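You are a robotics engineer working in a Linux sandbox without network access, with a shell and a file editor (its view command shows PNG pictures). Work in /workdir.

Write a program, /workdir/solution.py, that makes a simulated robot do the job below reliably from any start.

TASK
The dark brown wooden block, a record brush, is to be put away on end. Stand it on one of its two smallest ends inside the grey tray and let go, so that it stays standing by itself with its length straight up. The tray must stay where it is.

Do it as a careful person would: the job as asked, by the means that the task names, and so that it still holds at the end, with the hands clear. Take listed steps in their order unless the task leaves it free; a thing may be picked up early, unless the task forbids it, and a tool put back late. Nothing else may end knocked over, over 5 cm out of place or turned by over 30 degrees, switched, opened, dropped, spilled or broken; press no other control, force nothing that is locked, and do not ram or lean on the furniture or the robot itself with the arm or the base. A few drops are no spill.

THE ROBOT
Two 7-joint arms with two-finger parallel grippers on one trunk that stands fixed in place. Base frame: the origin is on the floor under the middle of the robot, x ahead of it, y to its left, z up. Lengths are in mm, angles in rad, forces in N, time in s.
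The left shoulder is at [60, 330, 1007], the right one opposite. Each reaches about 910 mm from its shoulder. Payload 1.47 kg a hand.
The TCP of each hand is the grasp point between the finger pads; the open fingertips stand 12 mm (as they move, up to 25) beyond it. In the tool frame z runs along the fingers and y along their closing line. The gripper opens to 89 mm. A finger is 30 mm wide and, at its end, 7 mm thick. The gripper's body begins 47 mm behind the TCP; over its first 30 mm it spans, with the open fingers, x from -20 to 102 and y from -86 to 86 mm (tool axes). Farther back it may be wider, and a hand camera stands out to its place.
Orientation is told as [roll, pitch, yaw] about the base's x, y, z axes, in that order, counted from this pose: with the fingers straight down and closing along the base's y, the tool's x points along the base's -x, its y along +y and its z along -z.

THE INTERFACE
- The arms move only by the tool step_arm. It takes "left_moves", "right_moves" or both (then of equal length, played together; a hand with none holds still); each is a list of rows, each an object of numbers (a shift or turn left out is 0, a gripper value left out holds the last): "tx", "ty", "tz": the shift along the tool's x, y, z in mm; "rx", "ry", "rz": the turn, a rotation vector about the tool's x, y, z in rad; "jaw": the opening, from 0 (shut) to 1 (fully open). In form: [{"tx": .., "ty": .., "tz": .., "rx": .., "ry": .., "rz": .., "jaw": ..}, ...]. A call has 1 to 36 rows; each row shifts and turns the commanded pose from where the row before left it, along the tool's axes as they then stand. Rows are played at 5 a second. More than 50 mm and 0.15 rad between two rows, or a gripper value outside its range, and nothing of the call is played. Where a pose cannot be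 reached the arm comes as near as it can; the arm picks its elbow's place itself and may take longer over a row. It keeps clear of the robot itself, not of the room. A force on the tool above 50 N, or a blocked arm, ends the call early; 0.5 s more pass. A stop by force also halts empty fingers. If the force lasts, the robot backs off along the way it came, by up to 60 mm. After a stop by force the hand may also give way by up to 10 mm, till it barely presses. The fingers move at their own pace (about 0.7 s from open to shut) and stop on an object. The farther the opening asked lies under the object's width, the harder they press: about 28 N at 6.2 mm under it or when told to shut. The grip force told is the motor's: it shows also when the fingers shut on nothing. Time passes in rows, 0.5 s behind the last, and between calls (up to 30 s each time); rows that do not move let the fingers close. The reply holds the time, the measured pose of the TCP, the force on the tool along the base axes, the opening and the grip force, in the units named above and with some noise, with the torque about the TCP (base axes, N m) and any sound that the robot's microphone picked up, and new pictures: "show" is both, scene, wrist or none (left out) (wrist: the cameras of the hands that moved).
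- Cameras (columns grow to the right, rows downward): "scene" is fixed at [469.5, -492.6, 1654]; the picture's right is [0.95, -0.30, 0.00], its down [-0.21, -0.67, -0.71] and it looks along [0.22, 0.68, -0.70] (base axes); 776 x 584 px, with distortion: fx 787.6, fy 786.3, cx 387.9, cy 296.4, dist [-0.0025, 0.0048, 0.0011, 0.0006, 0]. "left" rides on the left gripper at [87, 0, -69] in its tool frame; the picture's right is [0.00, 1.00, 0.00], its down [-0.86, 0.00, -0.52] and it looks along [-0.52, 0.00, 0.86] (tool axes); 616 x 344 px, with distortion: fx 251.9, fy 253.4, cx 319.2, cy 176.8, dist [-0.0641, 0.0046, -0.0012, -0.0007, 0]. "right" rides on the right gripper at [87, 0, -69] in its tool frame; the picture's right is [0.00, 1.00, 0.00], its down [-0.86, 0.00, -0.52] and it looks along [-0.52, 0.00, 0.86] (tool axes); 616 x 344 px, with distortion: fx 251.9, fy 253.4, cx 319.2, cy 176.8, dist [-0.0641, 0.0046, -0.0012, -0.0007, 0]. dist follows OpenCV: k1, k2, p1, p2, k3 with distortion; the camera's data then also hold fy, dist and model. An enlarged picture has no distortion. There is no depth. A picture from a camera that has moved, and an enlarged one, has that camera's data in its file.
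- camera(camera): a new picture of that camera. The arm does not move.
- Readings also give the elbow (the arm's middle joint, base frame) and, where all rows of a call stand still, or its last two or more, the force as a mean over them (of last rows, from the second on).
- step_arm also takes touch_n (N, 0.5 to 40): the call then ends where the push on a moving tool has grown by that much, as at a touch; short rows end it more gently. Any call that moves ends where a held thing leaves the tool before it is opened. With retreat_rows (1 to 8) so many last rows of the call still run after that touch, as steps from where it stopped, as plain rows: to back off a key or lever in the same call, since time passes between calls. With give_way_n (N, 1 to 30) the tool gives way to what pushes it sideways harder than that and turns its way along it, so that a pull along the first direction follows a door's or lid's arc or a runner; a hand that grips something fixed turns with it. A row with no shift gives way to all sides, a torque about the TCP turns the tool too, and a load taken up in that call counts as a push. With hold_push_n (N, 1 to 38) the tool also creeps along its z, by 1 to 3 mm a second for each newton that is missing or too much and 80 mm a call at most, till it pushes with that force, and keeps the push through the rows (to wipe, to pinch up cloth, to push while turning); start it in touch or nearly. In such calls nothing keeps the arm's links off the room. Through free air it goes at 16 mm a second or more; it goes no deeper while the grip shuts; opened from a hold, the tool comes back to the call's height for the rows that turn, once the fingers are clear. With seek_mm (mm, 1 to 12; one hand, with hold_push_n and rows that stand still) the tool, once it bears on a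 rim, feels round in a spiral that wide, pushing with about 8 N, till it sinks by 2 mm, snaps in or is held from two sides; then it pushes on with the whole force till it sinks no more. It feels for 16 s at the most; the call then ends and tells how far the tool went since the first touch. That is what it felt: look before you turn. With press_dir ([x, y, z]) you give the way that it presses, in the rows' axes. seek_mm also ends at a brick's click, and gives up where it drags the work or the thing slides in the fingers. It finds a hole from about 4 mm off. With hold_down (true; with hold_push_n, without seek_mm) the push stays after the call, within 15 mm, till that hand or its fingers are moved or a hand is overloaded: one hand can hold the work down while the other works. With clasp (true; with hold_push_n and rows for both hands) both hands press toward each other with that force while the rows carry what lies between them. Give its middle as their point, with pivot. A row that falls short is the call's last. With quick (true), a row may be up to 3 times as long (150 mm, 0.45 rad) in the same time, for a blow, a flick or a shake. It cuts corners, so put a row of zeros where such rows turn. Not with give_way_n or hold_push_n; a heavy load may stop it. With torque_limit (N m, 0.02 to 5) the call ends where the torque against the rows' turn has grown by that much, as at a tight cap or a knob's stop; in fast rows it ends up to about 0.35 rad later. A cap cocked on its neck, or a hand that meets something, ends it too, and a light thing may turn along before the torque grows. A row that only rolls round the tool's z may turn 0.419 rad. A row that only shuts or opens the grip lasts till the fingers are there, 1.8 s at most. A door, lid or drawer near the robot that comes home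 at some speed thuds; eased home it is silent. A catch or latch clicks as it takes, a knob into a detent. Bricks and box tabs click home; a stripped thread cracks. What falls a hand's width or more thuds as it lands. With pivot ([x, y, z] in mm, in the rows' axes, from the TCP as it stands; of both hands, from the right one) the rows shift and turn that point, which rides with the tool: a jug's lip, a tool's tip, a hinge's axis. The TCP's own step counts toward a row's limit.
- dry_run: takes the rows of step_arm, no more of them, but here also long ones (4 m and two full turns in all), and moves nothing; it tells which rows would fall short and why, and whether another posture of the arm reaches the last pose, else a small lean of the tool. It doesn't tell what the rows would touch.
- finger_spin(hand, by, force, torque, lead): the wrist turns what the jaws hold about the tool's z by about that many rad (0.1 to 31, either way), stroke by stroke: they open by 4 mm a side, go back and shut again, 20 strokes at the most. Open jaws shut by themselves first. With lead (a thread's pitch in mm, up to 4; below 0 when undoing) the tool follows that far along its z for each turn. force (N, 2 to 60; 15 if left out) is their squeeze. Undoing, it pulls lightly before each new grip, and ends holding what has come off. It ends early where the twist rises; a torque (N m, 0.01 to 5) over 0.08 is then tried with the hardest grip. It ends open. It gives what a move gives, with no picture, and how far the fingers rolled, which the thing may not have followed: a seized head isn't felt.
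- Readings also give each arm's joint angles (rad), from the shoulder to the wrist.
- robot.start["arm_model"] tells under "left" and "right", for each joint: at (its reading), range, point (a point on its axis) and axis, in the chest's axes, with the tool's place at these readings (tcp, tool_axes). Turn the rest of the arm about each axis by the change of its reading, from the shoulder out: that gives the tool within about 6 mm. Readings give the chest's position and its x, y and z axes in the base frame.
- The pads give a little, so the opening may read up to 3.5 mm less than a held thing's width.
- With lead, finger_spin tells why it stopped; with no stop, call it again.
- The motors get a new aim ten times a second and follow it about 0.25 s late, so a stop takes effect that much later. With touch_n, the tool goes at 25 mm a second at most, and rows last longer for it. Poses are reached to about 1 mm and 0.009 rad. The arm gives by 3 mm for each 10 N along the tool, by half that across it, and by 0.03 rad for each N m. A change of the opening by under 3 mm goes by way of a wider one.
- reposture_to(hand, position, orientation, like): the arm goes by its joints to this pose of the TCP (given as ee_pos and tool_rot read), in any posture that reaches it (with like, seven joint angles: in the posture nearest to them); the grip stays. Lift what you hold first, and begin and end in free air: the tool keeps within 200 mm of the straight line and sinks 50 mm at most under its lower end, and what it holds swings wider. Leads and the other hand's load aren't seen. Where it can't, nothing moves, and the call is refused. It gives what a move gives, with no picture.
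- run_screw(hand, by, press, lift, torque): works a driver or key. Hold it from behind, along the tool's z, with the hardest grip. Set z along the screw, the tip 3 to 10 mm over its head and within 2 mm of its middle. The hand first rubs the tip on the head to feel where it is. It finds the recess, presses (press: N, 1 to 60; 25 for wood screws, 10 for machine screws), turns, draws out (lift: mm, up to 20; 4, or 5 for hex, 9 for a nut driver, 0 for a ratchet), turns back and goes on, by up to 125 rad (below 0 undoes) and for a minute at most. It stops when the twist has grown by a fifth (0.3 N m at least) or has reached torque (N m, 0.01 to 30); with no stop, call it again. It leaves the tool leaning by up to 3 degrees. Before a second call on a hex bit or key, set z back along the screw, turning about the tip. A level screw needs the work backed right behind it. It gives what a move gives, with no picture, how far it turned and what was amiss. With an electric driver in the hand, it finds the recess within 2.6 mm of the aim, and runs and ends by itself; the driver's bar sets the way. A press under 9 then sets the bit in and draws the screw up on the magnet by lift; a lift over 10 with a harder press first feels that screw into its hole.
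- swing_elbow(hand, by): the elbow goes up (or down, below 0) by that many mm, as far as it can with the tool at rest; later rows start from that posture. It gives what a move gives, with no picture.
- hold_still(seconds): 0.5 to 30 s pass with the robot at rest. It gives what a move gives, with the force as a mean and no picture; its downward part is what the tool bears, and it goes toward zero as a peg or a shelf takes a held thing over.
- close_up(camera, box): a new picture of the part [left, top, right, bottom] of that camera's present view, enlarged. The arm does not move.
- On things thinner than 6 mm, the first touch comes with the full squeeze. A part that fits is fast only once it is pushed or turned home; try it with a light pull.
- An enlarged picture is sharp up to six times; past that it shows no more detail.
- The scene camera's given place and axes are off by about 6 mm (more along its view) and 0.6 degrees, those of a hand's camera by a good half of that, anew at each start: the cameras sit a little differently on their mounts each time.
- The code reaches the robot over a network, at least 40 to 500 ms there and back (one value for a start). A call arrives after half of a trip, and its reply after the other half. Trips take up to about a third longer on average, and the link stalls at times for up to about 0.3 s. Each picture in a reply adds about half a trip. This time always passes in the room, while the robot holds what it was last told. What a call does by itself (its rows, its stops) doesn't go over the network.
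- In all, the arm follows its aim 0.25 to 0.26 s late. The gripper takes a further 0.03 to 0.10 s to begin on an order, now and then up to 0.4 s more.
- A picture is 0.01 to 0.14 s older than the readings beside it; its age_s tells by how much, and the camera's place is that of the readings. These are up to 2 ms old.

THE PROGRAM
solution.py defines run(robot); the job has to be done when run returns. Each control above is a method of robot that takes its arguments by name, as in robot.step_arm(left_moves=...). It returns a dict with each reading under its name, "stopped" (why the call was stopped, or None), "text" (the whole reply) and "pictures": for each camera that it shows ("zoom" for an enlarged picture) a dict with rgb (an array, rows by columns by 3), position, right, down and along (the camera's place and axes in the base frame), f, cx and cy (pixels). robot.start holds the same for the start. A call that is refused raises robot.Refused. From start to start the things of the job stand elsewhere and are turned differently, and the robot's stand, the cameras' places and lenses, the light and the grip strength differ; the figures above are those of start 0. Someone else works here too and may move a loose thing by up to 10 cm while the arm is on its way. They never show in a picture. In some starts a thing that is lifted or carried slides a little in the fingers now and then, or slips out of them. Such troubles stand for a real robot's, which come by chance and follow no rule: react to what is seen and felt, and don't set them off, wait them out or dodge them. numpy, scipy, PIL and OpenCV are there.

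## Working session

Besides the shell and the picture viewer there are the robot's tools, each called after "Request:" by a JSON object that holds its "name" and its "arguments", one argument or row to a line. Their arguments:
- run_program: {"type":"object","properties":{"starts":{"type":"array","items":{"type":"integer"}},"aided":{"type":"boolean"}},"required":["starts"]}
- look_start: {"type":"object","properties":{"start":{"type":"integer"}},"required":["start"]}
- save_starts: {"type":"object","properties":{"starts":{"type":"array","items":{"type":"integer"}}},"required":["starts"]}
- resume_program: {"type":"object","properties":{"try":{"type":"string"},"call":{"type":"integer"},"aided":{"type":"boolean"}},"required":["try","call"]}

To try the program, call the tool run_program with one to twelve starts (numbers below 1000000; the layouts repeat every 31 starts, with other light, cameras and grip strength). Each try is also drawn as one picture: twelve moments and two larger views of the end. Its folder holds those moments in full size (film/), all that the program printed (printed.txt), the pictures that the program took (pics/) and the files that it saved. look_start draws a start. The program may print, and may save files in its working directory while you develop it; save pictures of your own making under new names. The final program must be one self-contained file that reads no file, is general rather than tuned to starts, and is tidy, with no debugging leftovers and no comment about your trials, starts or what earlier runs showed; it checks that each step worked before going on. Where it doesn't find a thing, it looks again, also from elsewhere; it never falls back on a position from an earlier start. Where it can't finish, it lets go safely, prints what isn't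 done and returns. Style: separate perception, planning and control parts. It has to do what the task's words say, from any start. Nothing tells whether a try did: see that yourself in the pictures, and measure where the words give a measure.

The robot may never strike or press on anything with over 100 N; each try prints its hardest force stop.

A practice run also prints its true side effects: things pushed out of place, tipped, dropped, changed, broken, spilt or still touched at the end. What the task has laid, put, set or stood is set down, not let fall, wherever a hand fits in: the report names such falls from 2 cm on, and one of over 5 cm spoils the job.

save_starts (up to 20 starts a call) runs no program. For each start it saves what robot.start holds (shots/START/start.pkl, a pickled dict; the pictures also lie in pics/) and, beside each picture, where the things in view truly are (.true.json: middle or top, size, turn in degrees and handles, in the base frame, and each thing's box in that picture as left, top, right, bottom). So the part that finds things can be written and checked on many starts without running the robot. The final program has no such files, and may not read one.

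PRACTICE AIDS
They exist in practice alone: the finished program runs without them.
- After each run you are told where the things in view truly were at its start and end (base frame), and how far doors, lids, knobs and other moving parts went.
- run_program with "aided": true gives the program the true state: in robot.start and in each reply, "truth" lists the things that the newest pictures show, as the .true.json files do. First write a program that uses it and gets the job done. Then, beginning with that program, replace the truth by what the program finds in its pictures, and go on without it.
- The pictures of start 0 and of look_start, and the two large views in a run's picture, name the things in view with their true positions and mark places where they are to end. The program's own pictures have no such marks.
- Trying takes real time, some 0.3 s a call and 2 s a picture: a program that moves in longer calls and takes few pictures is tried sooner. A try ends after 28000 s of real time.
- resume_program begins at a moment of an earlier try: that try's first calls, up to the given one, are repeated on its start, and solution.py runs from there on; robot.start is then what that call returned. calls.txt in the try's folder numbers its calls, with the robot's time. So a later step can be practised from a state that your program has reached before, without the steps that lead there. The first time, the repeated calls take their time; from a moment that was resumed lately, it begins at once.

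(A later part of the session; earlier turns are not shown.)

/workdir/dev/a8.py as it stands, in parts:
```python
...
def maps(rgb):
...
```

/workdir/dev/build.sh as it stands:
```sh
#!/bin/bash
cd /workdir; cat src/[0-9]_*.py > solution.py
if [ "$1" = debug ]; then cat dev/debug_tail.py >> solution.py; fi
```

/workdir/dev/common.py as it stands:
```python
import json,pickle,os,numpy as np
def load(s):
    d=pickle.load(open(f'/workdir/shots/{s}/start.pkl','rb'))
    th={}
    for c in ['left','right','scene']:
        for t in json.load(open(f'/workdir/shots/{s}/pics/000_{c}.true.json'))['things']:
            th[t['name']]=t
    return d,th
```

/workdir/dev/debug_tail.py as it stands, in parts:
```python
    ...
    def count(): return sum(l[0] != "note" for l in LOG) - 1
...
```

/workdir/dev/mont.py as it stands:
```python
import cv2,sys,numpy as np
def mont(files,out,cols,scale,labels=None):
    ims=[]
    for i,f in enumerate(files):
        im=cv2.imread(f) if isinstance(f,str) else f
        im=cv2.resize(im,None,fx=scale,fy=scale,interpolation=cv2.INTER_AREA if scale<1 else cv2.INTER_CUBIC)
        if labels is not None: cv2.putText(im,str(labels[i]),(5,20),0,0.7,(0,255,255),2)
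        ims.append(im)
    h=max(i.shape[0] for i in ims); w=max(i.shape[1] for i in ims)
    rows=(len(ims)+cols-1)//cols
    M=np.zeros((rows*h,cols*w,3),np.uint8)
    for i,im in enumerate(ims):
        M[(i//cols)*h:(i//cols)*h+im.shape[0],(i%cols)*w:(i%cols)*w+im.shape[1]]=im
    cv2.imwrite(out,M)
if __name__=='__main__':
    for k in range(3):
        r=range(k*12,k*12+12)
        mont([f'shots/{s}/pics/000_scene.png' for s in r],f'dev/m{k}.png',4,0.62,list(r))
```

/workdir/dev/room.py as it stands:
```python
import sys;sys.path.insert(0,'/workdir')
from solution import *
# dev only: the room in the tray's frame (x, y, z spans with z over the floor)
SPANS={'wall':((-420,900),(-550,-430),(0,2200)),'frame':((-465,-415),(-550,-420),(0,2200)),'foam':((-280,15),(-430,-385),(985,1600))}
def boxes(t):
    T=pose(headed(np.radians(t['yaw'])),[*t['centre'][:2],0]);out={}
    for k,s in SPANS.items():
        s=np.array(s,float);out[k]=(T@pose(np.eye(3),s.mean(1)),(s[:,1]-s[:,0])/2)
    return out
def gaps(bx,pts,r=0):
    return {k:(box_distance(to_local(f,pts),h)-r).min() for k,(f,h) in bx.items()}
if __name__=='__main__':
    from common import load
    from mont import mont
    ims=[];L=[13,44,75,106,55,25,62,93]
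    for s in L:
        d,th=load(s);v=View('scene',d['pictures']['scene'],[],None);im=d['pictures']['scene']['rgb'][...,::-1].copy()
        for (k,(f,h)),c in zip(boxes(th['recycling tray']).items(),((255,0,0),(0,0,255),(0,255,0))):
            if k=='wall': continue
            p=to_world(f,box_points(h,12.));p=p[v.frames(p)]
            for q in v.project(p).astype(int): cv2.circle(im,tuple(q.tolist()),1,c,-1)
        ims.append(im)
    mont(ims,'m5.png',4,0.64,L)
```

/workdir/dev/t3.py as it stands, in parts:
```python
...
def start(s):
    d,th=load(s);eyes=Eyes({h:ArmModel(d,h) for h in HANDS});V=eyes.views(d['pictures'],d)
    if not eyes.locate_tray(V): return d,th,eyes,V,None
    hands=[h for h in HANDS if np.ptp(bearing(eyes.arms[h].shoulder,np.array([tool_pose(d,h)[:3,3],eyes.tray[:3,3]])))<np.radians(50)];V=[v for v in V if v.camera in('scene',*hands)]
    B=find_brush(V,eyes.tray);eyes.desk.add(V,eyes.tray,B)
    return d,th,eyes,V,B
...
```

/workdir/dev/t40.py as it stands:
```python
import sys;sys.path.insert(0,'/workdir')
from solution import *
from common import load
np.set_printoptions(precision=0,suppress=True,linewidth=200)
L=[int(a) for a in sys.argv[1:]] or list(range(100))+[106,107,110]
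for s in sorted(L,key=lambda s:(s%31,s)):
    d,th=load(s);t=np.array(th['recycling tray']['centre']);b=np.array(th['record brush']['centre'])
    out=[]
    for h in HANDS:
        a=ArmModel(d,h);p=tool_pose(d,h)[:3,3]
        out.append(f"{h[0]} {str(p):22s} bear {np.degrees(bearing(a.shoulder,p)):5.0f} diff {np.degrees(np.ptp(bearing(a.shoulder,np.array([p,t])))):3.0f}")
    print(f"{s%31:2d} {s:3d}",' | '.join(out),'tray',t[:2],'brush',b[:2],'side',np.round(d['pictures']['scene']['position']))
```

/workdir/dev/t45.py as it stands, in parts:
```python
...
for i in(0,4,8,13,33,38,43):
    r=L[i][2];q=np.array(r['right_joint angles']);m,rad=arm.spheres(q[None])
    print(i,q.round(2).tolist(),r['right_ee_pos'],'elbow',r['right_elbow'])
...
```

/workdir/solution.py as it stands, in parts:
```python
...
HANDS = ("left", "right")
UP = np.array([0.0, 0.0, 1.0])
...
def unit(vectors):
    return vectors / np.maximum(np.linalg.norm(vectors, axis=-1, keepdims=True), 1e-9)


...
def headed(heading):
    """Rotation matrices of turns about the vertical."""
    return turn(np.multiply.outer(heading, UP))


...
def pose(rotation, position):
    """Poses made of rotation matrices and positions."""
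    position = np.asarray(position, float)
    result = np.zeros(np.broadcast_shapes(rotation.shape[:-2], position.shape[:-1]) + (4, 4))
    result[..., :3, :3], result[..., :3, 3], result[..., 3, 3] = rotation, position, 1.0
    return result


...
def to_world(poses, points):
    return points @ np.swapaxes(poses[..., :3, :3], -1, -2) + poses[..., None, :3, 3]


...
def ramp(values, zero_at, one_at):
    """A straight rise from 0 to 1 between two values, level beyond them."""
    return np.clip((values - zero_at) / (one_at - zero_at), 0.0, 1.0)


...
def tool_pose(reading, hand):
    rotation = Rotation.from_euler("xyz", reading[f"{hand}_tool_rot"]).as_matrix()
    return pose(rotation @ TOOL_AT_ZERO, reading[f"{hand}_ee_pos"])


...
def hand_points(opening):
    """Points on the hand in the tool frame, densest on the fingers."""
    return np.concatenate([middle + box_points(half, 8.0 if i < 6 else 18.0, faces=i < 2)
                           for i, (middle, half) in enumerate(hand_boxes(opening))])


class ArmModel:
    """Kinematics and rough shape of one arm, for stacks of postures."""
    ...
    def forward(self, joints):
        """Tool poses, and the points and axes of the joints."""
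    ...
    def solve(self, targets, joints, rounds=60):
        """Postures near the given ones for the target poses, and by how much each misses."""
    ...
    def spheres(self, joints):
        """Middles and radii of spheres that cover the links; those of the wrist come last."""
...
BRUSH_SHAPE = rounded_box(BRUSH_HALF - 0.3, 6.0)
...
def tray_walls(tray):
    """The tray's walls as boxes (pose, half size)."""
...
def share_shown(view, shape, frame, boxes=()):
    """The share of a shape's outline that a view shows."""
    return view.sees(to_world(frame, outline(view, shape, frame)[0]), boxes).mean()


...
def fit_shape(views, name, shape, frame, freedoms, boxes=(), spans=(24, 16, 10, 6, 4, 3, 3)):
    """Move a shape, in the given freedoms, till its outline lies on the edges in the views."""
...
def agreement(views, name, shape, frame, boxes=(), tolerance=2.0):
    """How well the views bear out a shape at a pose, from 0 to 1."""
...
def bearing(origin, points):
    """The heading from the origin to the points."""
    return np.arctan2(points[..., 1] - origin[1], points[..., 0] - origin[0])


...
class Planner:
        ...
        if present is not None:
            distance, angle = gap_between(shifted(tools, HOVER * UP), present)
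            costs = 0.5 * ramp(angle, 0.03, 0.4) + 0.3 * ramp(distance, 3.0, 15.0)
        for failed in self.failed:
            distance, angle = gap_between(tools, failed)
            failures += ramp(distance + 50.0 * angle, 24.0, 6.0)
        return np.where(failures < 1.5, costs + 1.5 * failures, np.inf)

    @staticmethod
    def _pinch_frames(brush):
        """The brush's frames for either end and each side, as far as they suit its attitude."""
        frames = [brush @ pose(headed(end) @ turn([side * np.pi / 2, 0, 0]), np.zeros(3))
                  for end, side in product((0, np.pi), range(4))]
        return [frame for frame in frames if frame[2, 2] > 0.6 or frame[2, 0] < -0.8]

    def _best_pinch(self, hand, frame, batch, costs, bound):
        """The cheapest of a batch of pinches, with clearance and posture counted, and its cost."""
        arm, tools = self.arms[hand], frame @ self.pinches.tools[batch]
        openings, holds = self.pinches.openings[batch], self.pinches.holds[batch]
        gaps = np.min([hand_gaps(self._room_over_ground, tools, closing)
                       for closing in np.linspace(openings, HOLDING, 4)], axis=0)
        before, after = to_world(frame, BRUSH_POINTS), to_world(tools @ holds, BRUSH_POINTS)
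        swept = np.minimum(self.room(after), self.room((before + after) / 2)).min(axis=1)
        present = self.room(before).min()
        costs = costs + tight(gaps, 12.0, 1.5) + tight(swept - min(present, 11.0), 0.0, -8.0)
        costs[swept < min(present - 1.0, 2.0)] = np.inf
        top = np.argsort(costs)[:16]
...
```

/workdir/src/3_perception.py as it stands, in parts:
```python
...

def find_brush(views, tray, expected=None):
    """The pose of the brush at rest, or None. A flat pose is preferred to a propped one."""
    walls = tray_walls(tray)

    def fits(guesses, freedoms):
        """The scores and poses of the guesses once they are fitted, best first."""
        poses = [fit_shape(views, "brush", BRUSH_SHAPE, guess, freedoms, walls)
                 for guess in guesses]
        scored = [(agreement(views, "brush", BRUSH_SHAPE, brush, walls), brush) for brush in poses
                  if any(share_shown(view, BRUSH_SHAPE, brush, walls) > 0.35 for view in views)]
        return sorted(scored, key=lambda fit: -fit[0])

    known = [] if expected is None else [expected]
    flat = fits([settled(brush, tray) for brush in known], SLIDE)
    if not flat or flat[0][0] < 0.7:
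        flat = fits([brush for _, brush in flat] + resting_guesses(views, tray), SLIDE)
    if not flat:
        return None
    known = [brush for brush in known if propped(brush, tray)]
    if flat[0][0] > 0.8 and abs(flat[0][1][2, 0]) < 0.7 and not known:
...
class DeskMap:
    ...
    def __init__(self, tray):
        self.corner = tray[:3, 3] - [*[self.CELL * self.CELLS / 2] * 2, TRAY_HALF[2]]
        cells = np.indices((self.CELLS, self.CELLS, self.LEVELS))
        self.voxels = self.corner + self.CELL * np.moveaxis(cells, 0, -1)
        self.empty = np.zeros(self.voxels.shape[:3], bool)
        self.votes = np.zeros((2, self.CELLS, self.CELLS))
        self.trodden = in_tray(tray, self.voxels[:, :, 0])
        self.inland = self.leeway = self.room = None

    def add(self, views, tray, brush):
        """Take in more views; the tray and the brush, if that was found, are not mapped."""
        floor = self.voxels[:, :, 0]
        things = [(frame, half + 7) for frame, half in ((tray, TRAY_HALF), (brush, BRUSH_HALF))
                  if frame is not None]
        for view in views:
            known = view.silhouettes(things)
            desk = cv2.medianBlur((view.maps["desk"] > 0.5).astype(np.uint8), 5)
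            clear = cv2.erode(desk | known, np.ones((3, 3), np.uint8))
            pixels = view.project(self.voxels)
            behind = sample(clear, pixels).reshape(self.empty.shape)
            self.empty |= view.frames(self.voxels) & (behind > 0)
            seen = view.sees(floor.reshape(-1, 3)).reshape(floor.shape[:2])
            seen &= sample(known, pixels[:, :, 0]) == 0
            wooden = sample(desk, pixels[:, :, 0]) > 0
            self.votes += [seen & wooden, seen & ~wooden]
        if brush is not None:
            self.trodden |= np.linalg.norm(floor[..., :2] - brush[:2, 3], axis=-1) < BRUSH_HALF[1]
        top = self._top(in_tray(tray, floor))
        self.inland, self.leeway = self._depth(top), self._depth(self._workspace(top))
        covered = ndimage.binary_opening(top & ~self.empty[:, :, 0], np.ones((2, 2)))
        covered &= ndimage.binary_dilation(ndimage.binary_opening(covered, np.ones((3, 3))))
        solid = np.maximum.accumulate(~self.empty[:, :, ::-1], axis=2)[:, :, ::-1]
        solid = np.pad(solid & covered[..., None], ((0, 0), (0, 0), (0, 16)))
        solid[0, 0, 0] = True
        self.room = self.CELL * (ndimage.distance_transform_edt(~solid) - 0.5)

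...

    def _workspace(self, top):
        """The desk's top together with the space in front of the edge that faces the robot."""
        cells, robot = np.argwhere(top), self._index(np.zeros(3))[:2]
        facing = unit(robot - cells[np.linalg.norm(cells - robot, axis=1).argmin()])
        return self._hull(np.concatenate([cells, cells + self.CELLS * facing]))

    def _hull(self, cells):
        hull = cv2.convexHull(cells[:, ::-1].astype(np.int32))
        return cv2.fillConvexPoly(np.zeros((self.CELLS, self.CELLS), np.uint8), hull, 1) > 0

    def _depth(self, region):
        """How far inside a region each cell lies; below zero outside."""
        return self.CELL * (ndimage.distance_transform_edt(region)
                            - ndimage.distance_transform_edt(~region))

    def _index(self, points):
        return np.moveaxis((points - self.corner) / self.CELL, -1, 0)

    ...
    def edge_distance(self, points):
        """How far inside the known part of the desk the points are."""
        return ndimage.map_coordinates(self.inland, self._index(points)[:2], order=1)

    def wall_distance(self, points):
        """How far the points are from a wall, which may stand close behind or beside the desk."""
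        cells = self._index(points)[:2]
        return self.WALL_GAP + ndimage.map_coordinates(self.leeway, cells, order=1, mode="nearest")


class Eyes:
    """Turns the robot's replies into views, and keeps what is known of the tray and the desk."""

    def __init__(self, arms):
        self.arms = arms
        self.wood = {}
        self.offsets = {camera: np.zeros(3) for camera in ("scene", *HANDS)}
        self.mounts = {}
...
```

```bash
cd /workdir/dev && python t40.py $(seq 3113 31 3578) | cut -c1-200; cat > t48.py <<'EOF'
import sys;sys.path.insert(0,'/workdir')
from solution import *
from common import load
from room import boxes,gaps
np.set_printoptions(precision=2,suppress=True,linewidth=200)
d,th=load(106);bx=boxes(th['recycling tray']);tray=np.array(th['recycling tray']['centre'])
arm=ArmModel(d,'right');q0=np.array(d['right_joint angles']);start=tool_pose(d,'right')
def rep(nm,q):
    tool=arm.forward(q[None])[0][0];m,r=arm.spheres(q[None]);print(nm,q,tool[:3,3].round(),{a:round(b) for a,b in gaps(bx,m[0],r).items()},{a:round(b) for a,b in gaps(bx,to_world(tool,hand_points(89.))).items()})
rep('start',q0)
for hd in(0.17,0.3,0.45):
  for rad in(320,270):
    place=np.r_[arm.shoulder[:2]+rad*headed(hd)[:2,0],1130];tool=pose(headed(bearing(place,tray)/2)@start[:3,:3],place)
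    rep((hd,rad),arm.solve(tool[None],q0)[0][0])
EOF
python t48.py
```

```text
13 3113 l [ 318.   39. 1148.]    bear   -48 diff  20 | r [ 322. -224. 1182.]    bear    22 diff   6 tray [670.   0.] brush [ 684. -296.] side [ 767.  391. 1567.]
13 3144 l [ 378.  102. 1158.]    bear   -36 diff   7 | r [ 288. -659. 1190.]    bear   -55 diff  84 tray [670.   0.] brush [ 684. -296.] side [ 734.  266. 1741.]
13 3175 l [ 379.   99. 1171.]    bear   -36 diff   8 | r [ 313. -236. 1166.]    bear    20 diff   8 tray [670.   0.] brush [ 684. -296.] side [ 652.  366. 1628.]
13 3206 l [ 387.   58. 1111.]    bear   -40 diff  11 | r [ 368. -280. 1124.]    bear     9 diff  19 tray [670.   0.] brush [ 684. -296.] side [ 780.  407. 1532.]
13 3237 l [ 319.   32. 1171.]    bear   -49 diff  21 | r [ 288. -659. 1182.]    bear   -55 diff  84 tray [670.   0.] brush [ 684. -296.] side [ 886.  226. 1679.]
13 3268 l [ 382.   87. 1094.]    bear   -37 diff   9 | r [ 288. -660. 1167.]    bear   -55 diff  84 tray [670.   0.] brush [ 684. -296.] side [ 801.  184. 1754.]
13 3299 l [ 458.   66. 1188.]    bear   -34 diff   5 | r [ 356. -295. 1103.]    bear     7 diff  22 tray [670.   0.] brush [ 684. -296.] side [ 884.  606. 1810.]
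13 3330 l [ 390.   38. 1071.]    bear   -42 diff  13 | r [ 317. -230. 1155.]    bear    21 diff   7 tray [670.   0.] brush [ 684. -296.] side [ 862.  364. 1543.]
13 3361 l [ 389.   44. 1071.]    bear   -41 diff  13 | r [ 358. -293. 1121.]    bear     7 diff  21 tray [670.   0.] brush [ 684. -296.] side [ 998. -234. 1650.]
13 3392 l [ 528.   78. 1119.]    bear   -28 diff   0 | r [ 362. -288. 1125.]    bear     8 diff  21 tray [670.   0.] brush [ 684. -296.] side [ 728.  369. 1592.]
13 3423 l [ 390.   41. 1071.]    bear   -41 diff  13 | r [ 351. -302. 1152.]    bear     5 diff  23 tray [670.   0.] brush [ 684. -296.] side [ 659.  591. 1886.]
13 3454 l [ 390.   39. 1071.]    bear   -41 diff  13 | r [ 303. -248. 1170.]    bear    19 diff  10 tray [670.   0.] brush [ 684. -296.] side [ 825.  668. 1786.]
13 3485 l [ 318.   39. 1169.]    bear   -48 diff  20 | r [ 354. -754. 1124.]    bear   -55 diff  84 tray [670.   0.] brush [ 684. -296.] side [ 678.  359. 1641.]
13 3516 l [ 378.  101. 1135.]    bear   -36 diff   7 | r [ 288. -659. 1159.]    bear   -55 diff  84 tray [670.   0.] brush [ 684. -296.] side [ 711.  243. 1752.]
13 3547 l [ 388.   53. 1071.]    bear   -40 diff  12 | r [ 288. -660. 1180.]    bear   -55 diff  84 tray [670.   0.] brush [ 684. -296.] side [ 817.  394. 1542.]
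13 3578 l [ 380.   95. 1194.]    bear   -36 diff   8 | r [ 367. -282. 1104.]    bear     9 diff  20 tray [670.   0.] brush [ 684. -296.] side [ 627.  414. 1580.]
start [ 1.13 -0.76 -0.41  2.   -0.29  1.84 -2.4 ] [ 306. -245. 1169.] {'wall': 14, 'frame': -12, 'foam': 63} {'wall': 99, 'frame': 99, 'foam': 91}
(0.17, 320) [ 1.27 -0.75 -0.66  2.02 -0.44  1.74 -2.85] [ 376. -276. 1130.] {'wall': -29, 'frame': -39, 'foam': -5} {'wall': 71, 'frame': 91, 'foam': 26}
(0.17, 270) [ 1.21 -0.89 -0.54  2.12 -0.42  1.81 -2.75] [ 326. -284. 1130.] {'wall': -26, 'frame': -45, 'foam': 35} {'wall': 62, 'frame': 83, 'foam': 34}
(0.3, 320) [ 1.27 -0.69 -0.61  2.02 -0.37  1.7  -2.74] [ 366. -235. 1130.] {'wall': 4, 'frame': -16, 'foam': 23} {'wall': 110, 'frame': 134, 'foam': 66}
(0.3, 270) [ 1.22 -0.84 -0.5   2.13 -0.37  1.77 -2.66] [ 318. -250. 1130.] {'wall': 5, 'frame': -28, 'foam': 46} {'wall': 95, 'frame': 116, 'foam': 67}
(0.45, 320) [ 1.27 -0.63 -0.53  2.03 -0.31  1.67 -2.61] [ 348. -191. 1130.] {'wall': 31, 'frame': -14, 'foam': 66} {'wall': 154, 'frame': 179, 'foam': 113}
(0.45, 270) [ 1.23 -0.79 -0.44  2.14 -0.31  1.74 -2.55] [ 303. -213. 1130.] {'wall': 31, 'frame': 3, 'foam': 73} {'wall': 132, 'frame': 136, 'foam': 107}
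```

```bash
cd /workdir && cp -r src src_022 && python - <<'EOF'
def sub(p,old,new):
    s=open(p).read();assert s.count(old)==1,(p,old,s.count(old));open(p,'w').write(s.replace(old,new))
P='src/3_perception.py'
sub(P,'''def find_brush(views, tray, expected=None):
    """The pose of the brush at rest, or None. A flat pose is preferred to a propped one."""
    walls = tray_walls(tray)

    def fits(guesses, freedoms):
        """The scores and poses of the guesses once they are fitted, best first."""
        poses = [fit_shape(views, "brush", BRUSH_SHAPE, guess, freedoms, walls)
                 for guess in guesses]
        scored = [(agreement(views, "brush", BRUSH_SHAPE, brush, walls), brush) for brush in poses
                  if any(share_shown(view, BRUSH_SHAPE, brush, walls) > 0.35 for view in views)]
        return sorted(scored, key=lambda fit: -fit[0])
''','''def find_brush(views, tray, desk, expected=None):
    """The pose of the brush at rest, or None. A flat pose is preferred to a propped one."""
    walls = tray_walls(tray)

    def likelihood(brush):
        off_desk = ramp(desk.edge_distance(brush[None, :3, 3])[0], -20.0, -60.0)
        return agreement(views, "brush", BRUSH_SHAPE, brush, walls) - 0.3 * off_desk

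    def fits(guesses, freedoms):
        """The scores and poses of the guesses once they are fitted, best first."""
        poses = [fit_shape(views, "brush", BRUSH_SHAPE, guess, freedoms, walls)
                 for guess in guesses]
        scored = [(likelihood(brush), brush) for brush in poses
                  if any(share_shown(view, BRUSH_SHAPE, brush, walls) > 0.35 for view in views)]
        return sorted(scored, key=lambda fit: -fit[0])
''')
sub(P,'''        self.inland = self.leeway = self.room = None
''','''        self.inland = np.zeros((self.CELLS, self.CELLS))
        self.facing = self.leeway = self.room = None
''')
sub(P,'''        self.inland, self.leeway = self._depth(top), self._depth(self._workspace(top))
''','''        self.facing = self._facing(floor[top])
        self.inland, self.leeway = self._depth(top), self._depth(self._workspace(top))
''')
sub(P,'''    def _workspace(self, top):
        """The desk's top together with the space in front of the edge that faces the robot."""
        cells, robot = np.argwhere(top), self._index(np.zeros(3))[:2]
        facing = unit(robot - cells[np.linalg.norm(cells - robot, axis=1).argmin()])
        return self._hull(np.concatenate([cells, cells + self.CELLS * facing]))
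''','''    @staticmethod
    def _facing(spots):
        """The direction in which the desk's front edge faces the robot, given spots of its top."""
        directions = headed(np.radians(np.arange(360)))[:, :, 0]
        return directions[(spots @ directions.T).max(axis=0).argmin()]

    def _workspace(self, top):
        """The desk's top together with the space in front of it."""
        cells = np.argwhere(top)
        return self._hull(np.concatenate([cells, cells + self.CELLS * self.facing[:2]]))
''')
sub(P,'''        return self.WALL_GAP + ndimage.map_coordinates(self.leeway, cells, order=1, mode="nearest")
''','''        return self.WALL_GAP + ndimage.map_coordinates(self.leeway, cells, order=1, mode="nearest")

    def ends_short_of(self, point):
        """Whether the desk is seen not to reach as far to the side as the point."""
        offsets = self.voxels[:, :, 0] - point
        aside, ahead = offsets @ np.cross(UP, self.facing), -offsets @ self.facing
        depth = ahead - ahead[self.inland > 0].min()
        wooden, other = self.votes[:, (np.abs(aside) < 50.0) & (depth > 30.0) & (depth < 300.0)]
        return other.sum() > 10 * wooden.sum() + 100
''')
EOF
dev/build.sh; cd dev; sed -i 's/B=find_brush(V,eyes.tray);/B=find_brush(V,eyes.tray,eyes.desk);/' t3.py; cat > t49.py <<'EOF'
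import sys,time,pickle,os;sys.path.insert(0,'/workdir')
from solution import *
from t3 import start
for s in map(int,sys.argv[1:]):
    d,th,eyes,V,B=start(s);m=eyes.desk;out=[]
    for h in HANDS:
        p=np.array(d[h+'_elbow']);offsets=m.voxels[:,:,0]-p
        aside,ahead=offsets@np.cross(UP,m.facing),-offsets@m.facing;depth=ahead-ahead[m.inland>0].min()
        w,o=m.votes[:,(np.abs(aside)<50)&(depth>30)&(depth<300)].sum(1)
        out.append(f"{h[0]}{'+' if any(v.camera==h for v in V) else '-'} {w:4.0f} {o:4.0f} {'CRAMPED' if m.ends_short_of(p) else '       '}")
    err=np.linalg.norm(B[:2,3]-th['record brush']['centre'][:2]) if B is not None else -1
    print(s%31,s,'facing err %3.0f'%((np.degrees(np.arctan2(m.facing[1],m.facing[0]))-th['recycling tray']['yaw'])%360-180),*out,'err %.0f'%err,flush=True)
    pickle.dump((d,th,eyes,B),open(f'/tmp/first_{s}.pkl','wb'))
EOF
export OMP_NUM_THREADS=1 OPENBLAS_NUM_THREADS=1; (python t49.py $(seq 0 58) > a.txt &) ; python t49.py $(seq 59 99) 106 107 110 $(seq 3113 31 3578) > b.txt; sleep 10; cat a.txt b.txt | sort -n | awk '{printf "%s%s", $0, (NR%2?" || ":"\n")}'
```

```text
0 0 facing err  -2 l+   94    8         r+  344    0         err 5 || 0 31 facing err  -2 l+  122    7         r+  199    0         err 3
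0 62 facing err  -6 l+   16    8         r+  303   42         err 1 || 0 93 facing err   0 l+  123   46         r+  466    7         err 11
1 1 facing err  -3 l+  283   49         r+  742  246         err 1 || 1 32 facing err  -3 l+    9    1         r+  630  131         err 3
1 63 facing err  -3 l+  338   25         r+  839  263         err 8 || 1 94 facing err   0 l+  351   24         r+  904  350         err 4
2 2 facing err  -4 l+    0    0         r+  553  117         err 4 || 2 33 facing err  -3 l+  367   24         r+  546   86         err 5
2 64 facing err  -7 l+   24   41         r-  447  155         err 9 || 2 95 facing err  -8 l+   43    8         r+  215  111         err 2
3 3 facing err   0 l+   14    0         r+  638   54         err 4 || 3 34 facing err   0 l+    0    0         r+  648   55         err 1
3 65 facing err  -2 l+  214    9         r+  318    7         err 2 || 3 96 facing err   0 l+  470   19         r+  605   33         err 0
4 35 facing err   0 l+   89    1         r+  656   53         err 2 || 4 4 facing err   0 l+  382   42         r+  596   38         err 4
4 66 facing err  -4 l+  185   27         r+  239    0         err 4 || 4 97 facing err   0 l+  115    9         r+  657   46         err 4
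5 36 facing err   0 l+  139    1         r+  958  323         err 2 || 5 5 facing err  -6 l+    6    0         r+  180   42         err 8
5 67 facing err -11 l+  180   86         r+  332  112         err 1 || 5 98 facing err -10 l+   42    6         r+  219   58         err 3
6 37 facing err  -7 l+    0    0         r+  278   81         err 2 || 6 6 facing err  -8 l+   30    0         r+  306   44         err 1
6 68 facing err  -3 l+    0    0         r+  233    1         err 2 || 6 99 facing err  -3 l+    7   10         r+  282    2         err 1
7 38 facing err  -3 l+  163   16         r+  740  142         err 6 || 7 69 facing err  -5 l+  430   37         r+  646  127         err 4
7 7 facing err   0 l+    0    0         r+  995  299         err 2 || 8 39 facing err  -7 l+    0    0         r+  243   84         err 3
8 70 facing err  -1 l+  185    2         r-  637  147         err 3 || 8 8 facing err   0 l+   12    0         r+  802  132         err 2
9 40 facing err  -3 l+  228   13         r+  473    9         err 1 || 9 71 facing err  -4 l+   28    0         r+  490   37         err 4
9 9 facing err -10 l+  301   69         r+  263  194         err 1 || 10 10 facing err  -2 l+    0    0         r+  686  136         err 4
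10 41 facing err   0 l+    0    0         r+  820  238         err 5 || 10 72 facing err  -3 l+   52    0         r+  650  102         err 9
11 11 facing err  -3 l+   11    0         r+  746  121         err 4 || 11 42 facing err  -6 l+   20    0         r+  324   18         err 6
11 73 facing err  -5 l+   25    2         r+  233   31         err 3 || 12 12 facing err  -1 l+  282    4         r+  716  107         err 3
12 43 facing err  -8 l+   41   20         r+  314   64         err 11 || 12 74 facing err  -6 l+   36    0         r+  226   25         err 5
13 106 facing err   4 l+  423  225         r+   58 1150 CRAMPED err 7 || 13 13 facing err   0 l+  217   63         r-    0  213 CRAMPED err 2
13 3113 facing err  10 l+  378  258         r+  422  397         err 3 || 13 3144 facing err   0 l+   80   62         r-    0  384 CRAMPED err 3
13 3175 facing err  11 l+  295  232         r+  503  286         err 7 || 13 3206 facing err   3 l+  295  159         r+   52 1138 CRAMPED err 3
13 3237 facing err   0 l+  146   62         r-    0  398 CRAMPED err 4 || 13 3268 facing err   0 l+   73   40         r-    0  312 CRAMPED err 6
13 3299 facing err   0 l+  523  178         r+    0 1165 CRAMPED err 3 || 13 3330 facing err   3 l+  397  143         r+    6 1024 CRAMPED err 1
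13 3361 facing err   8 l+  421  231         r+  561  233         err 1 || 13 3392 facing err   0 l+  452  170         r+    0 1142 CRAMPED err 1
13 3423 facing err   0 l+  375  172         r+ 1007    0         err 5 || 13 3454 facing err   3 l+  372  136         r+   14 1098 CRAMPED err 3
13 3485 facing err   0 l+   64   34         r-    0  795 CRAMPED err 8 || 13 3516 facing err   0 l+  101   32         r-    0  356 CRAMPED err 11
13 3547 facing err   0 l+  108   48         r-    0  302 CRAMPED err 9 || 13 3578 facing err   4 l+  219  137         r+   49 1164 CRAMPED err 3
13 44 facing err   0 l+   87   61         r-    0  318 CRAMPED err 8 || 13 75 facing err  -2 l+  113   42         r-    0  249 CRAMPED err 8
14 107 facing err  -5 l+   17   27         r+  268   34         err 1 || 14 14 facing err  -9 l+  250  150         r+  409  152         err 2
14 45 facing err  -6 l+    5    3         r+  259   48         err 2 || 14 76 facing err  -2 l+   97   68         r+  234    0         err 3
15 15 facing err  -5 l+   15    8         r+  250    0         err 2 || 15 46 facing err  -9 l+  125   14         r+  480   51         err 8
15 77 facing err   0 l+    0    0         r+  644   55         err 4 || 16 16 facing err  -5 l+  105   10         r+  363   15         err 6
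16 47 facing err  -1 l+  185   15         r+  692   73         err 9 || 16 78 facing err  -5 l+   83  118         r+  219   23         err 3
17 110 facing err  -7 l+   25    1         r+  330   92         err 4 || 17 17 facing err  -6 l+  104   21         r+  188  171         err 4
17 48 facing err   0 l+  283   41         r+  840  384         err 10 || 17 79 facing err  -5 l+   32    2         r+  384   82         err 10
18 18 facing err  -3 l+  446   32         r+  527   28         err 4 || 18 49 facing err  -2 l+  333   14         r+  564   39         err 2
18 80 facing err  -5 l+  342   27         r+  339   17         err 2 || 19 19 facing err  -8 l+   55   15         r+  310   24         err 11
19 50 facing err  -4 l+  475   33         r+  648   93         err 3 || 19 81 facing err  -2 l+   90    8         r+  845  225         err 3
20 20 facing err  -2 l+   63    1         r+  553   40         err 8 || 20 51 facing err  -9 l+  210   49         r+  244  105         err 4
20 82 facing err  -3 l+  214   24         r+  624   66         err 1 || 21 21 facing err   0 l+  122    4         r+  943  226         err 6
21 52 facing err  -8 l+  202   25         r+  290   31         err 2 || 21 83 facing err  -2 l+  458   21         r+  599   36         err 2
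22 22 facing err   0 l+  211   31         r+  308    5         err 1 || 22 53 facing err  -3 l+   69    2         r+  265    0         err 4
22 84 facing err  -1 l+   60    6         r+  459   12         err 3 || 23 23 facing err  -6 l+  199   75         r+  261  152         err 1
23 54 facing err  -4 l+    0    0         r+  172    0         err 4 || 23 85 facing err  -1 l+  337   37         r+  501   10         err 2
24 24 facing err  -4 l+  305   43         r+  391    7         err 1 || 24 55 facing err   0 l+   93    3         r-  690  157         err 3
24 86 facing err   0 l+   27    0         r+  745  124         err 2 || 25 25 facing err   0 l+    0    0         r+  729   87         err 4
25 56 facing err  -5 l+  296   26         r+  258   23         err 6 || 25 87 facing err -10 l+  114   22         r+  466   74         err 5
26 26 facing err  -6 l+  186   25         r+  289   10         err 8 || 26 57 facing err  -5 l+  163   26         r+  495   26         err 4
26 88 facing err   0 l+  156    8         r+  875  157         err 3 || 27 27 facing err   0 l+    0    0         r+  603    0         err 7
27 58 facing err   0 l+   96    0         r+  411    0         err 7 || 27 89 facing err  -4 l+   31    0         r+  666    0         err 2
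28 28 facing err  -7 l+  359   43         r+  259   88         err 1 || 28 59 facing err   0 l+  235   49         r+  766  128         err 2
28 90 facing err  -2 l+  196   12         r+  666   69         err 3 || 29 29 facing err  -1 l+  378   56         r+  875  202         err 2
29 60 facing err   0 l+  354   15         r+  866  196         err 12 || 29 91 facing err  -1 l+  354   26         r+  793  190         err 3
30 30 facing err  -7 l+  463   69         r+  313   92         err 2 || 30 61 facing err  -5 l+   75  232         r+  704  190         err 1
30 92 facing err  -2 l+  300   12         r+  826  242         err 9 || 
```

```bash
cd /workdir/dev && cat > t50.py <<'EOF'
import sys,time,pickle,os;sys.path.insert(0,'/workdir')
from solution import *
from t3 import start,deskpic
from mont import mont
ims=[];L=list(map(int,sys.argv[1:]))
for s in L:
    d,th,eyes,V,B=start(s)
    m=eyes.desk;im=np.zeros((150,150,3),'u1');im[...,1]=np.minimum(m.votes[0]*85,255);im[...,2]=np.minimum(m.votes[1]*85,255);im[(m.inland>0)&(m.inland<10)]=255
    ims.append(cv2.resize(im[::-1,::-1],(450,450),interpolation=cv2.INTER_NEAREST))
    for v in V:
        p=v.rgb.astype('u1')[...,::-1].copy();k=(v.maps['desk']>.5);p[k]=p[k]*.6+np.array([0,100,0])
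        ims.append(cv2.resize(p,None,fx=450/max(p.shape)*1.2,fy=450/max(p.shape)*1.2))
mont(ims,'m5.png',4,0.85,[s for s in L for _ in range(4)])
EOF
python t50.py 3113 3361 3423 3175
```

```text
(no output)
```

View /workdir/dev/m5.png

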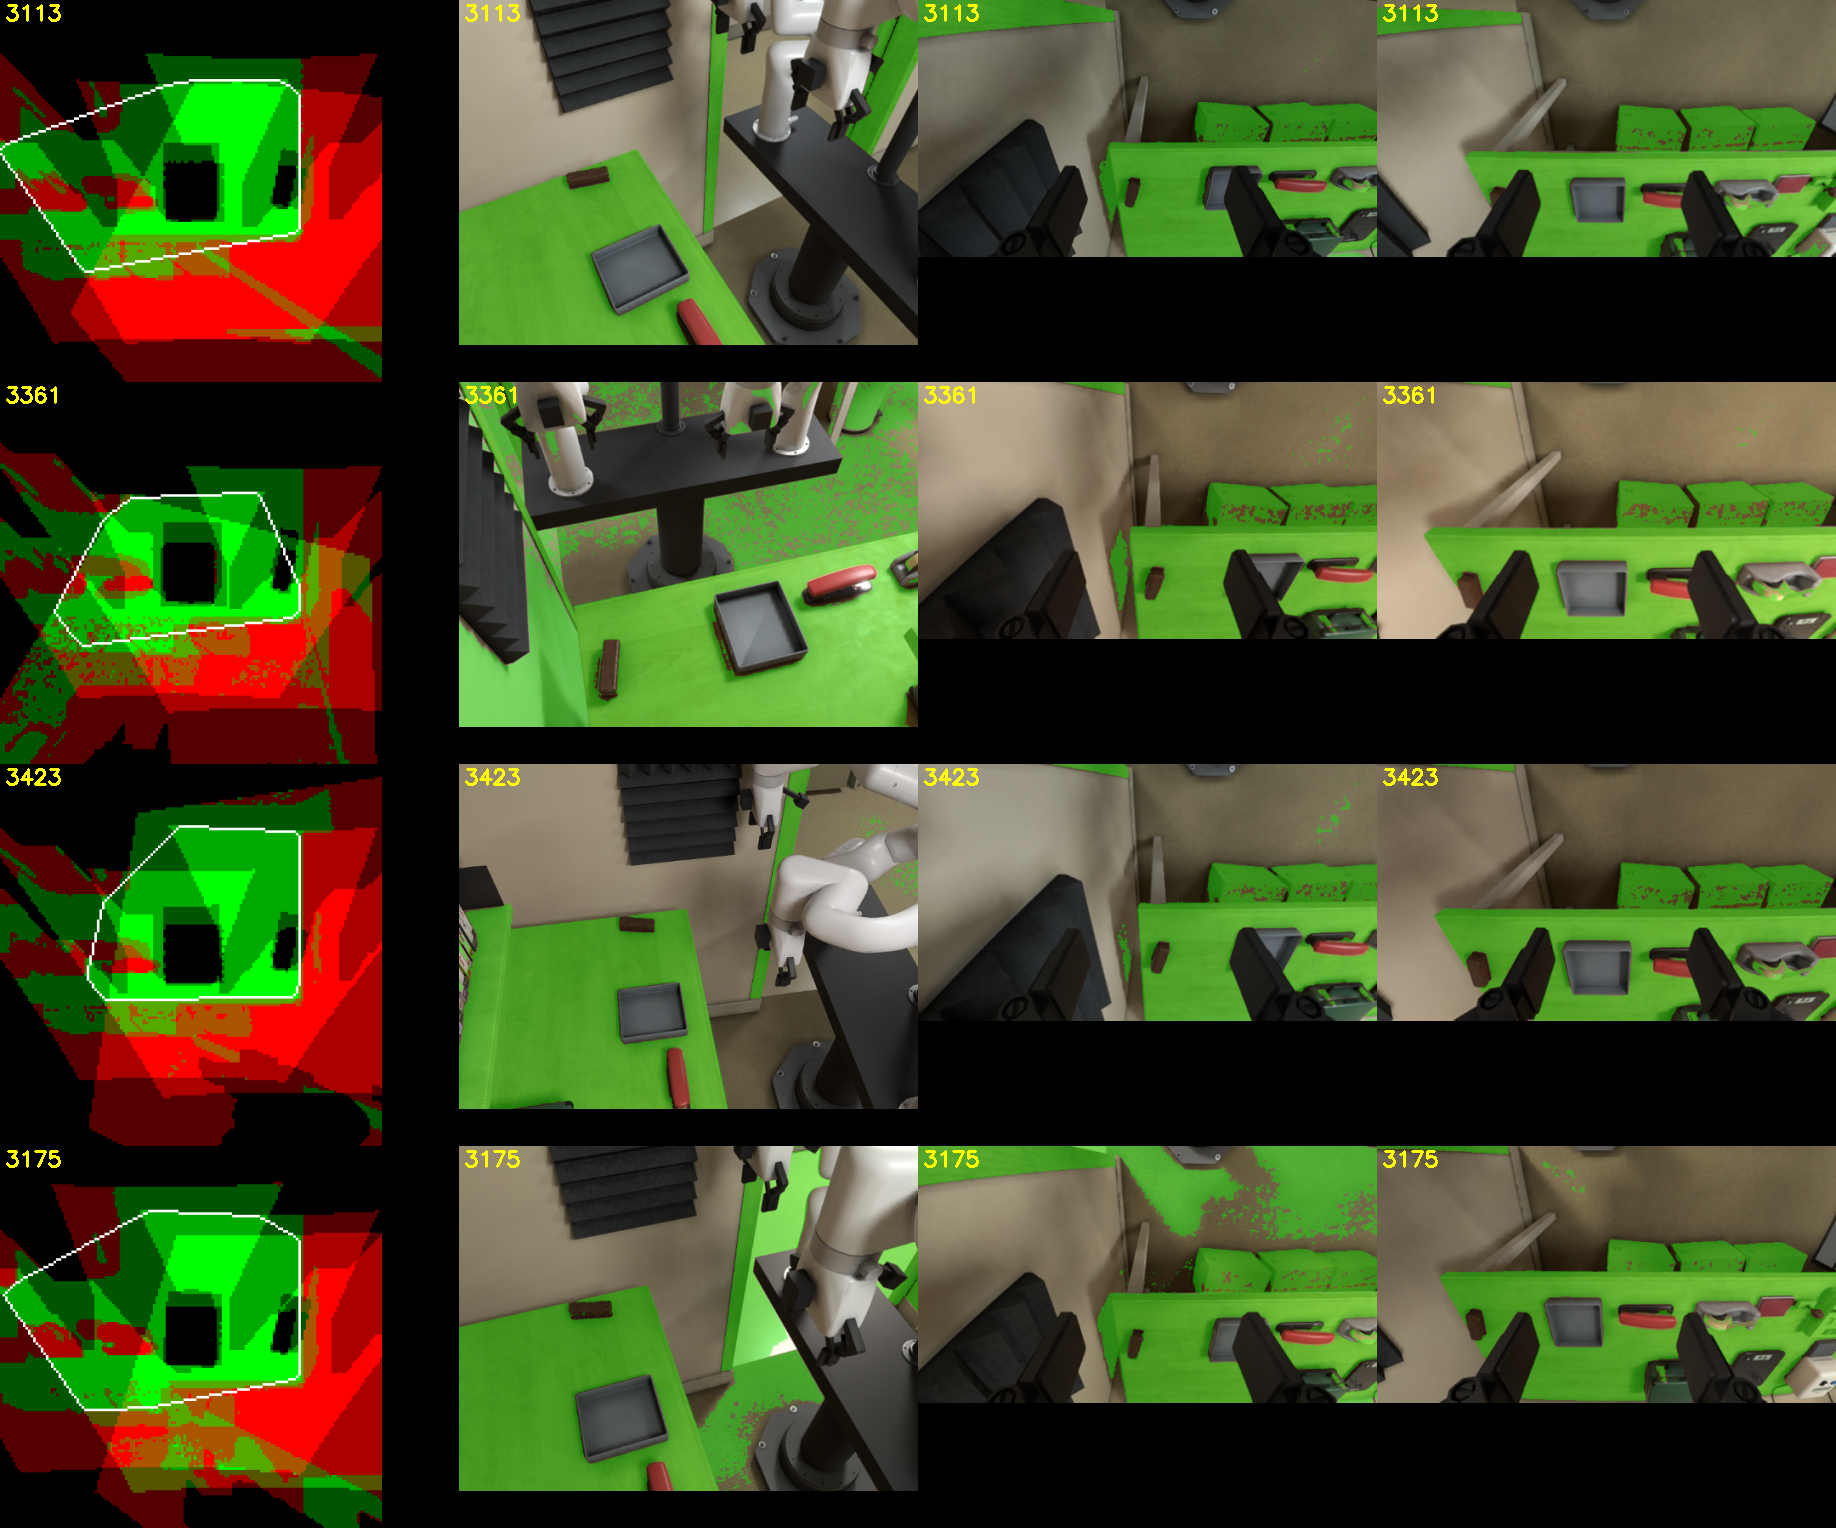

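```bash
cd /workdir/dev && cat > t51.py <<'EOF'
import sys,time,pickle,glob;sys.path.insert(0,'/workdir')
from solution import *
def facing(m,sig,power):
    wooden,other=m.votes
    seen=wooden+other
    share=wooden/np.maximum(seen,1)
    gx,gy=[ndimage.gaussian_filter(share,sig,order=o) for o in((1,0),(0,1))]
    g=(gx+1j*gy)[ndimage.binary_erosion(seen>0,iterations=3)]
    a=np.angle((g**4*np.abs(g+1e-9)**(power-4)).sum())/4
    directions=headed(a+np.arange(4)*np.pi/2)[:,:,0];spots=m.voxels[:,:,0][m.inland>0]
    return directions[(spots@directions.T).max(axis=0).argmin()]
D=[(int(f[11:-4]),pickle.load(open(f,'rb'))) for f in glob.glob('/tmp/first_*.pkl')]
for sig in(1.5,2.5):
  for power in(2,4):
    E=[]
    for s,(d,th,eyes,B) in D:
        f=facing(eyes.desk,sig,power);E.append((np.degrees(np.arctan2(f[1],f[0]))-th['recycling tray']['yaw'])%360-180)
    E=np.array(E);print(sig,power,E.mean().round(1),E.std().round(1),np.sort(E)[[0,1,2,-3,-2,-1]].round(1))
R=[]
for s,(d,th,eyes,B) in D:
    m=eyes.desk;m.facing=facing(m,1.5,4)
    for h in HANDS:
        p=eyes.arms[h].shoulder+[0,np.copysign(120,eyes.arms[h].shoulder[1]),0];offsets=m.voxels[:,:,0]-p
        aside,ahead=offsets@np.cross(UP,m.facing),-offsets@m.facing;depth=ahead-ahead[m.inland>0].min()
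        w,o=m.votes[:,(np.abs(aside)<50)&(depth>30)&(depth<300)].sum(1)
        R.append((round(o/(w+o+50),2),s%31,s,h,w,o))
R.sort(reverse=True)
for r in R[:28]: print(*r)
EOF
python t51.py
```

```text
1.5 2 -0.6 2.1 [-9.8 -8.6 -8.6  1.7  2.   2.4]
1.5 4 -0.2 2.4 [-10.1 -10.   -9.8   2.4   2.6   3.6]
2.5 2 -0.0 1.7 [-7.7 -6.4 -5.9  2.1  2.2  2.7]
2.5 4 0.2 1.8 [-7.5 -7.  -6.5  2.6  2.7  2.9]
0.96 13 3578 right 0.0 1086.0
0.96 13 3423 right 0.0 1099.0
0.96 13 3299 right 0.0 1138.0
0.96 13 3175 right 0.0 1124.0
0.96 13 3113 right 0.0 1179.0
0.96 13 106 right 0.0 1072.0
0.95 13 3454 right 0.0 980.0
0.95 13 3392 right 12.0 1207.0
0.95 13 3206 right 0.0 936.0
0.95 13 75 right 0.0 884.0
0.94 13 3516 right 0.0 788.0
0.94 13 3485 right 0.0 848.0
0.94 13 3330 right 0.0 859.0
0.94 13 3268 right 0.0 744.0
0.94 13 3237 right 0.0 818.0
0.94 13 3144 right 0.0 840.0
0.94 13 13 right 0.0 838.0
0.92 13 3547 right 0.0 563.0
0.92 13 44 right 0.0 558.0
0.79 13 3361 right 148.0 759.0
0.55 30 61 left 127.0 216.0
0.54 13 3268 left 57.0 126.0
0.53 13 3485 left 40.0 101.0
0.52 13 3144 left 65.0 127.0
0.49 13 3547 left 55.0 100.0
0.46 2 64 left 14.0 55.0
0.43 13 3454 left 240.0 219.0
0.41 13 3516 left 59.0 77.0
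```

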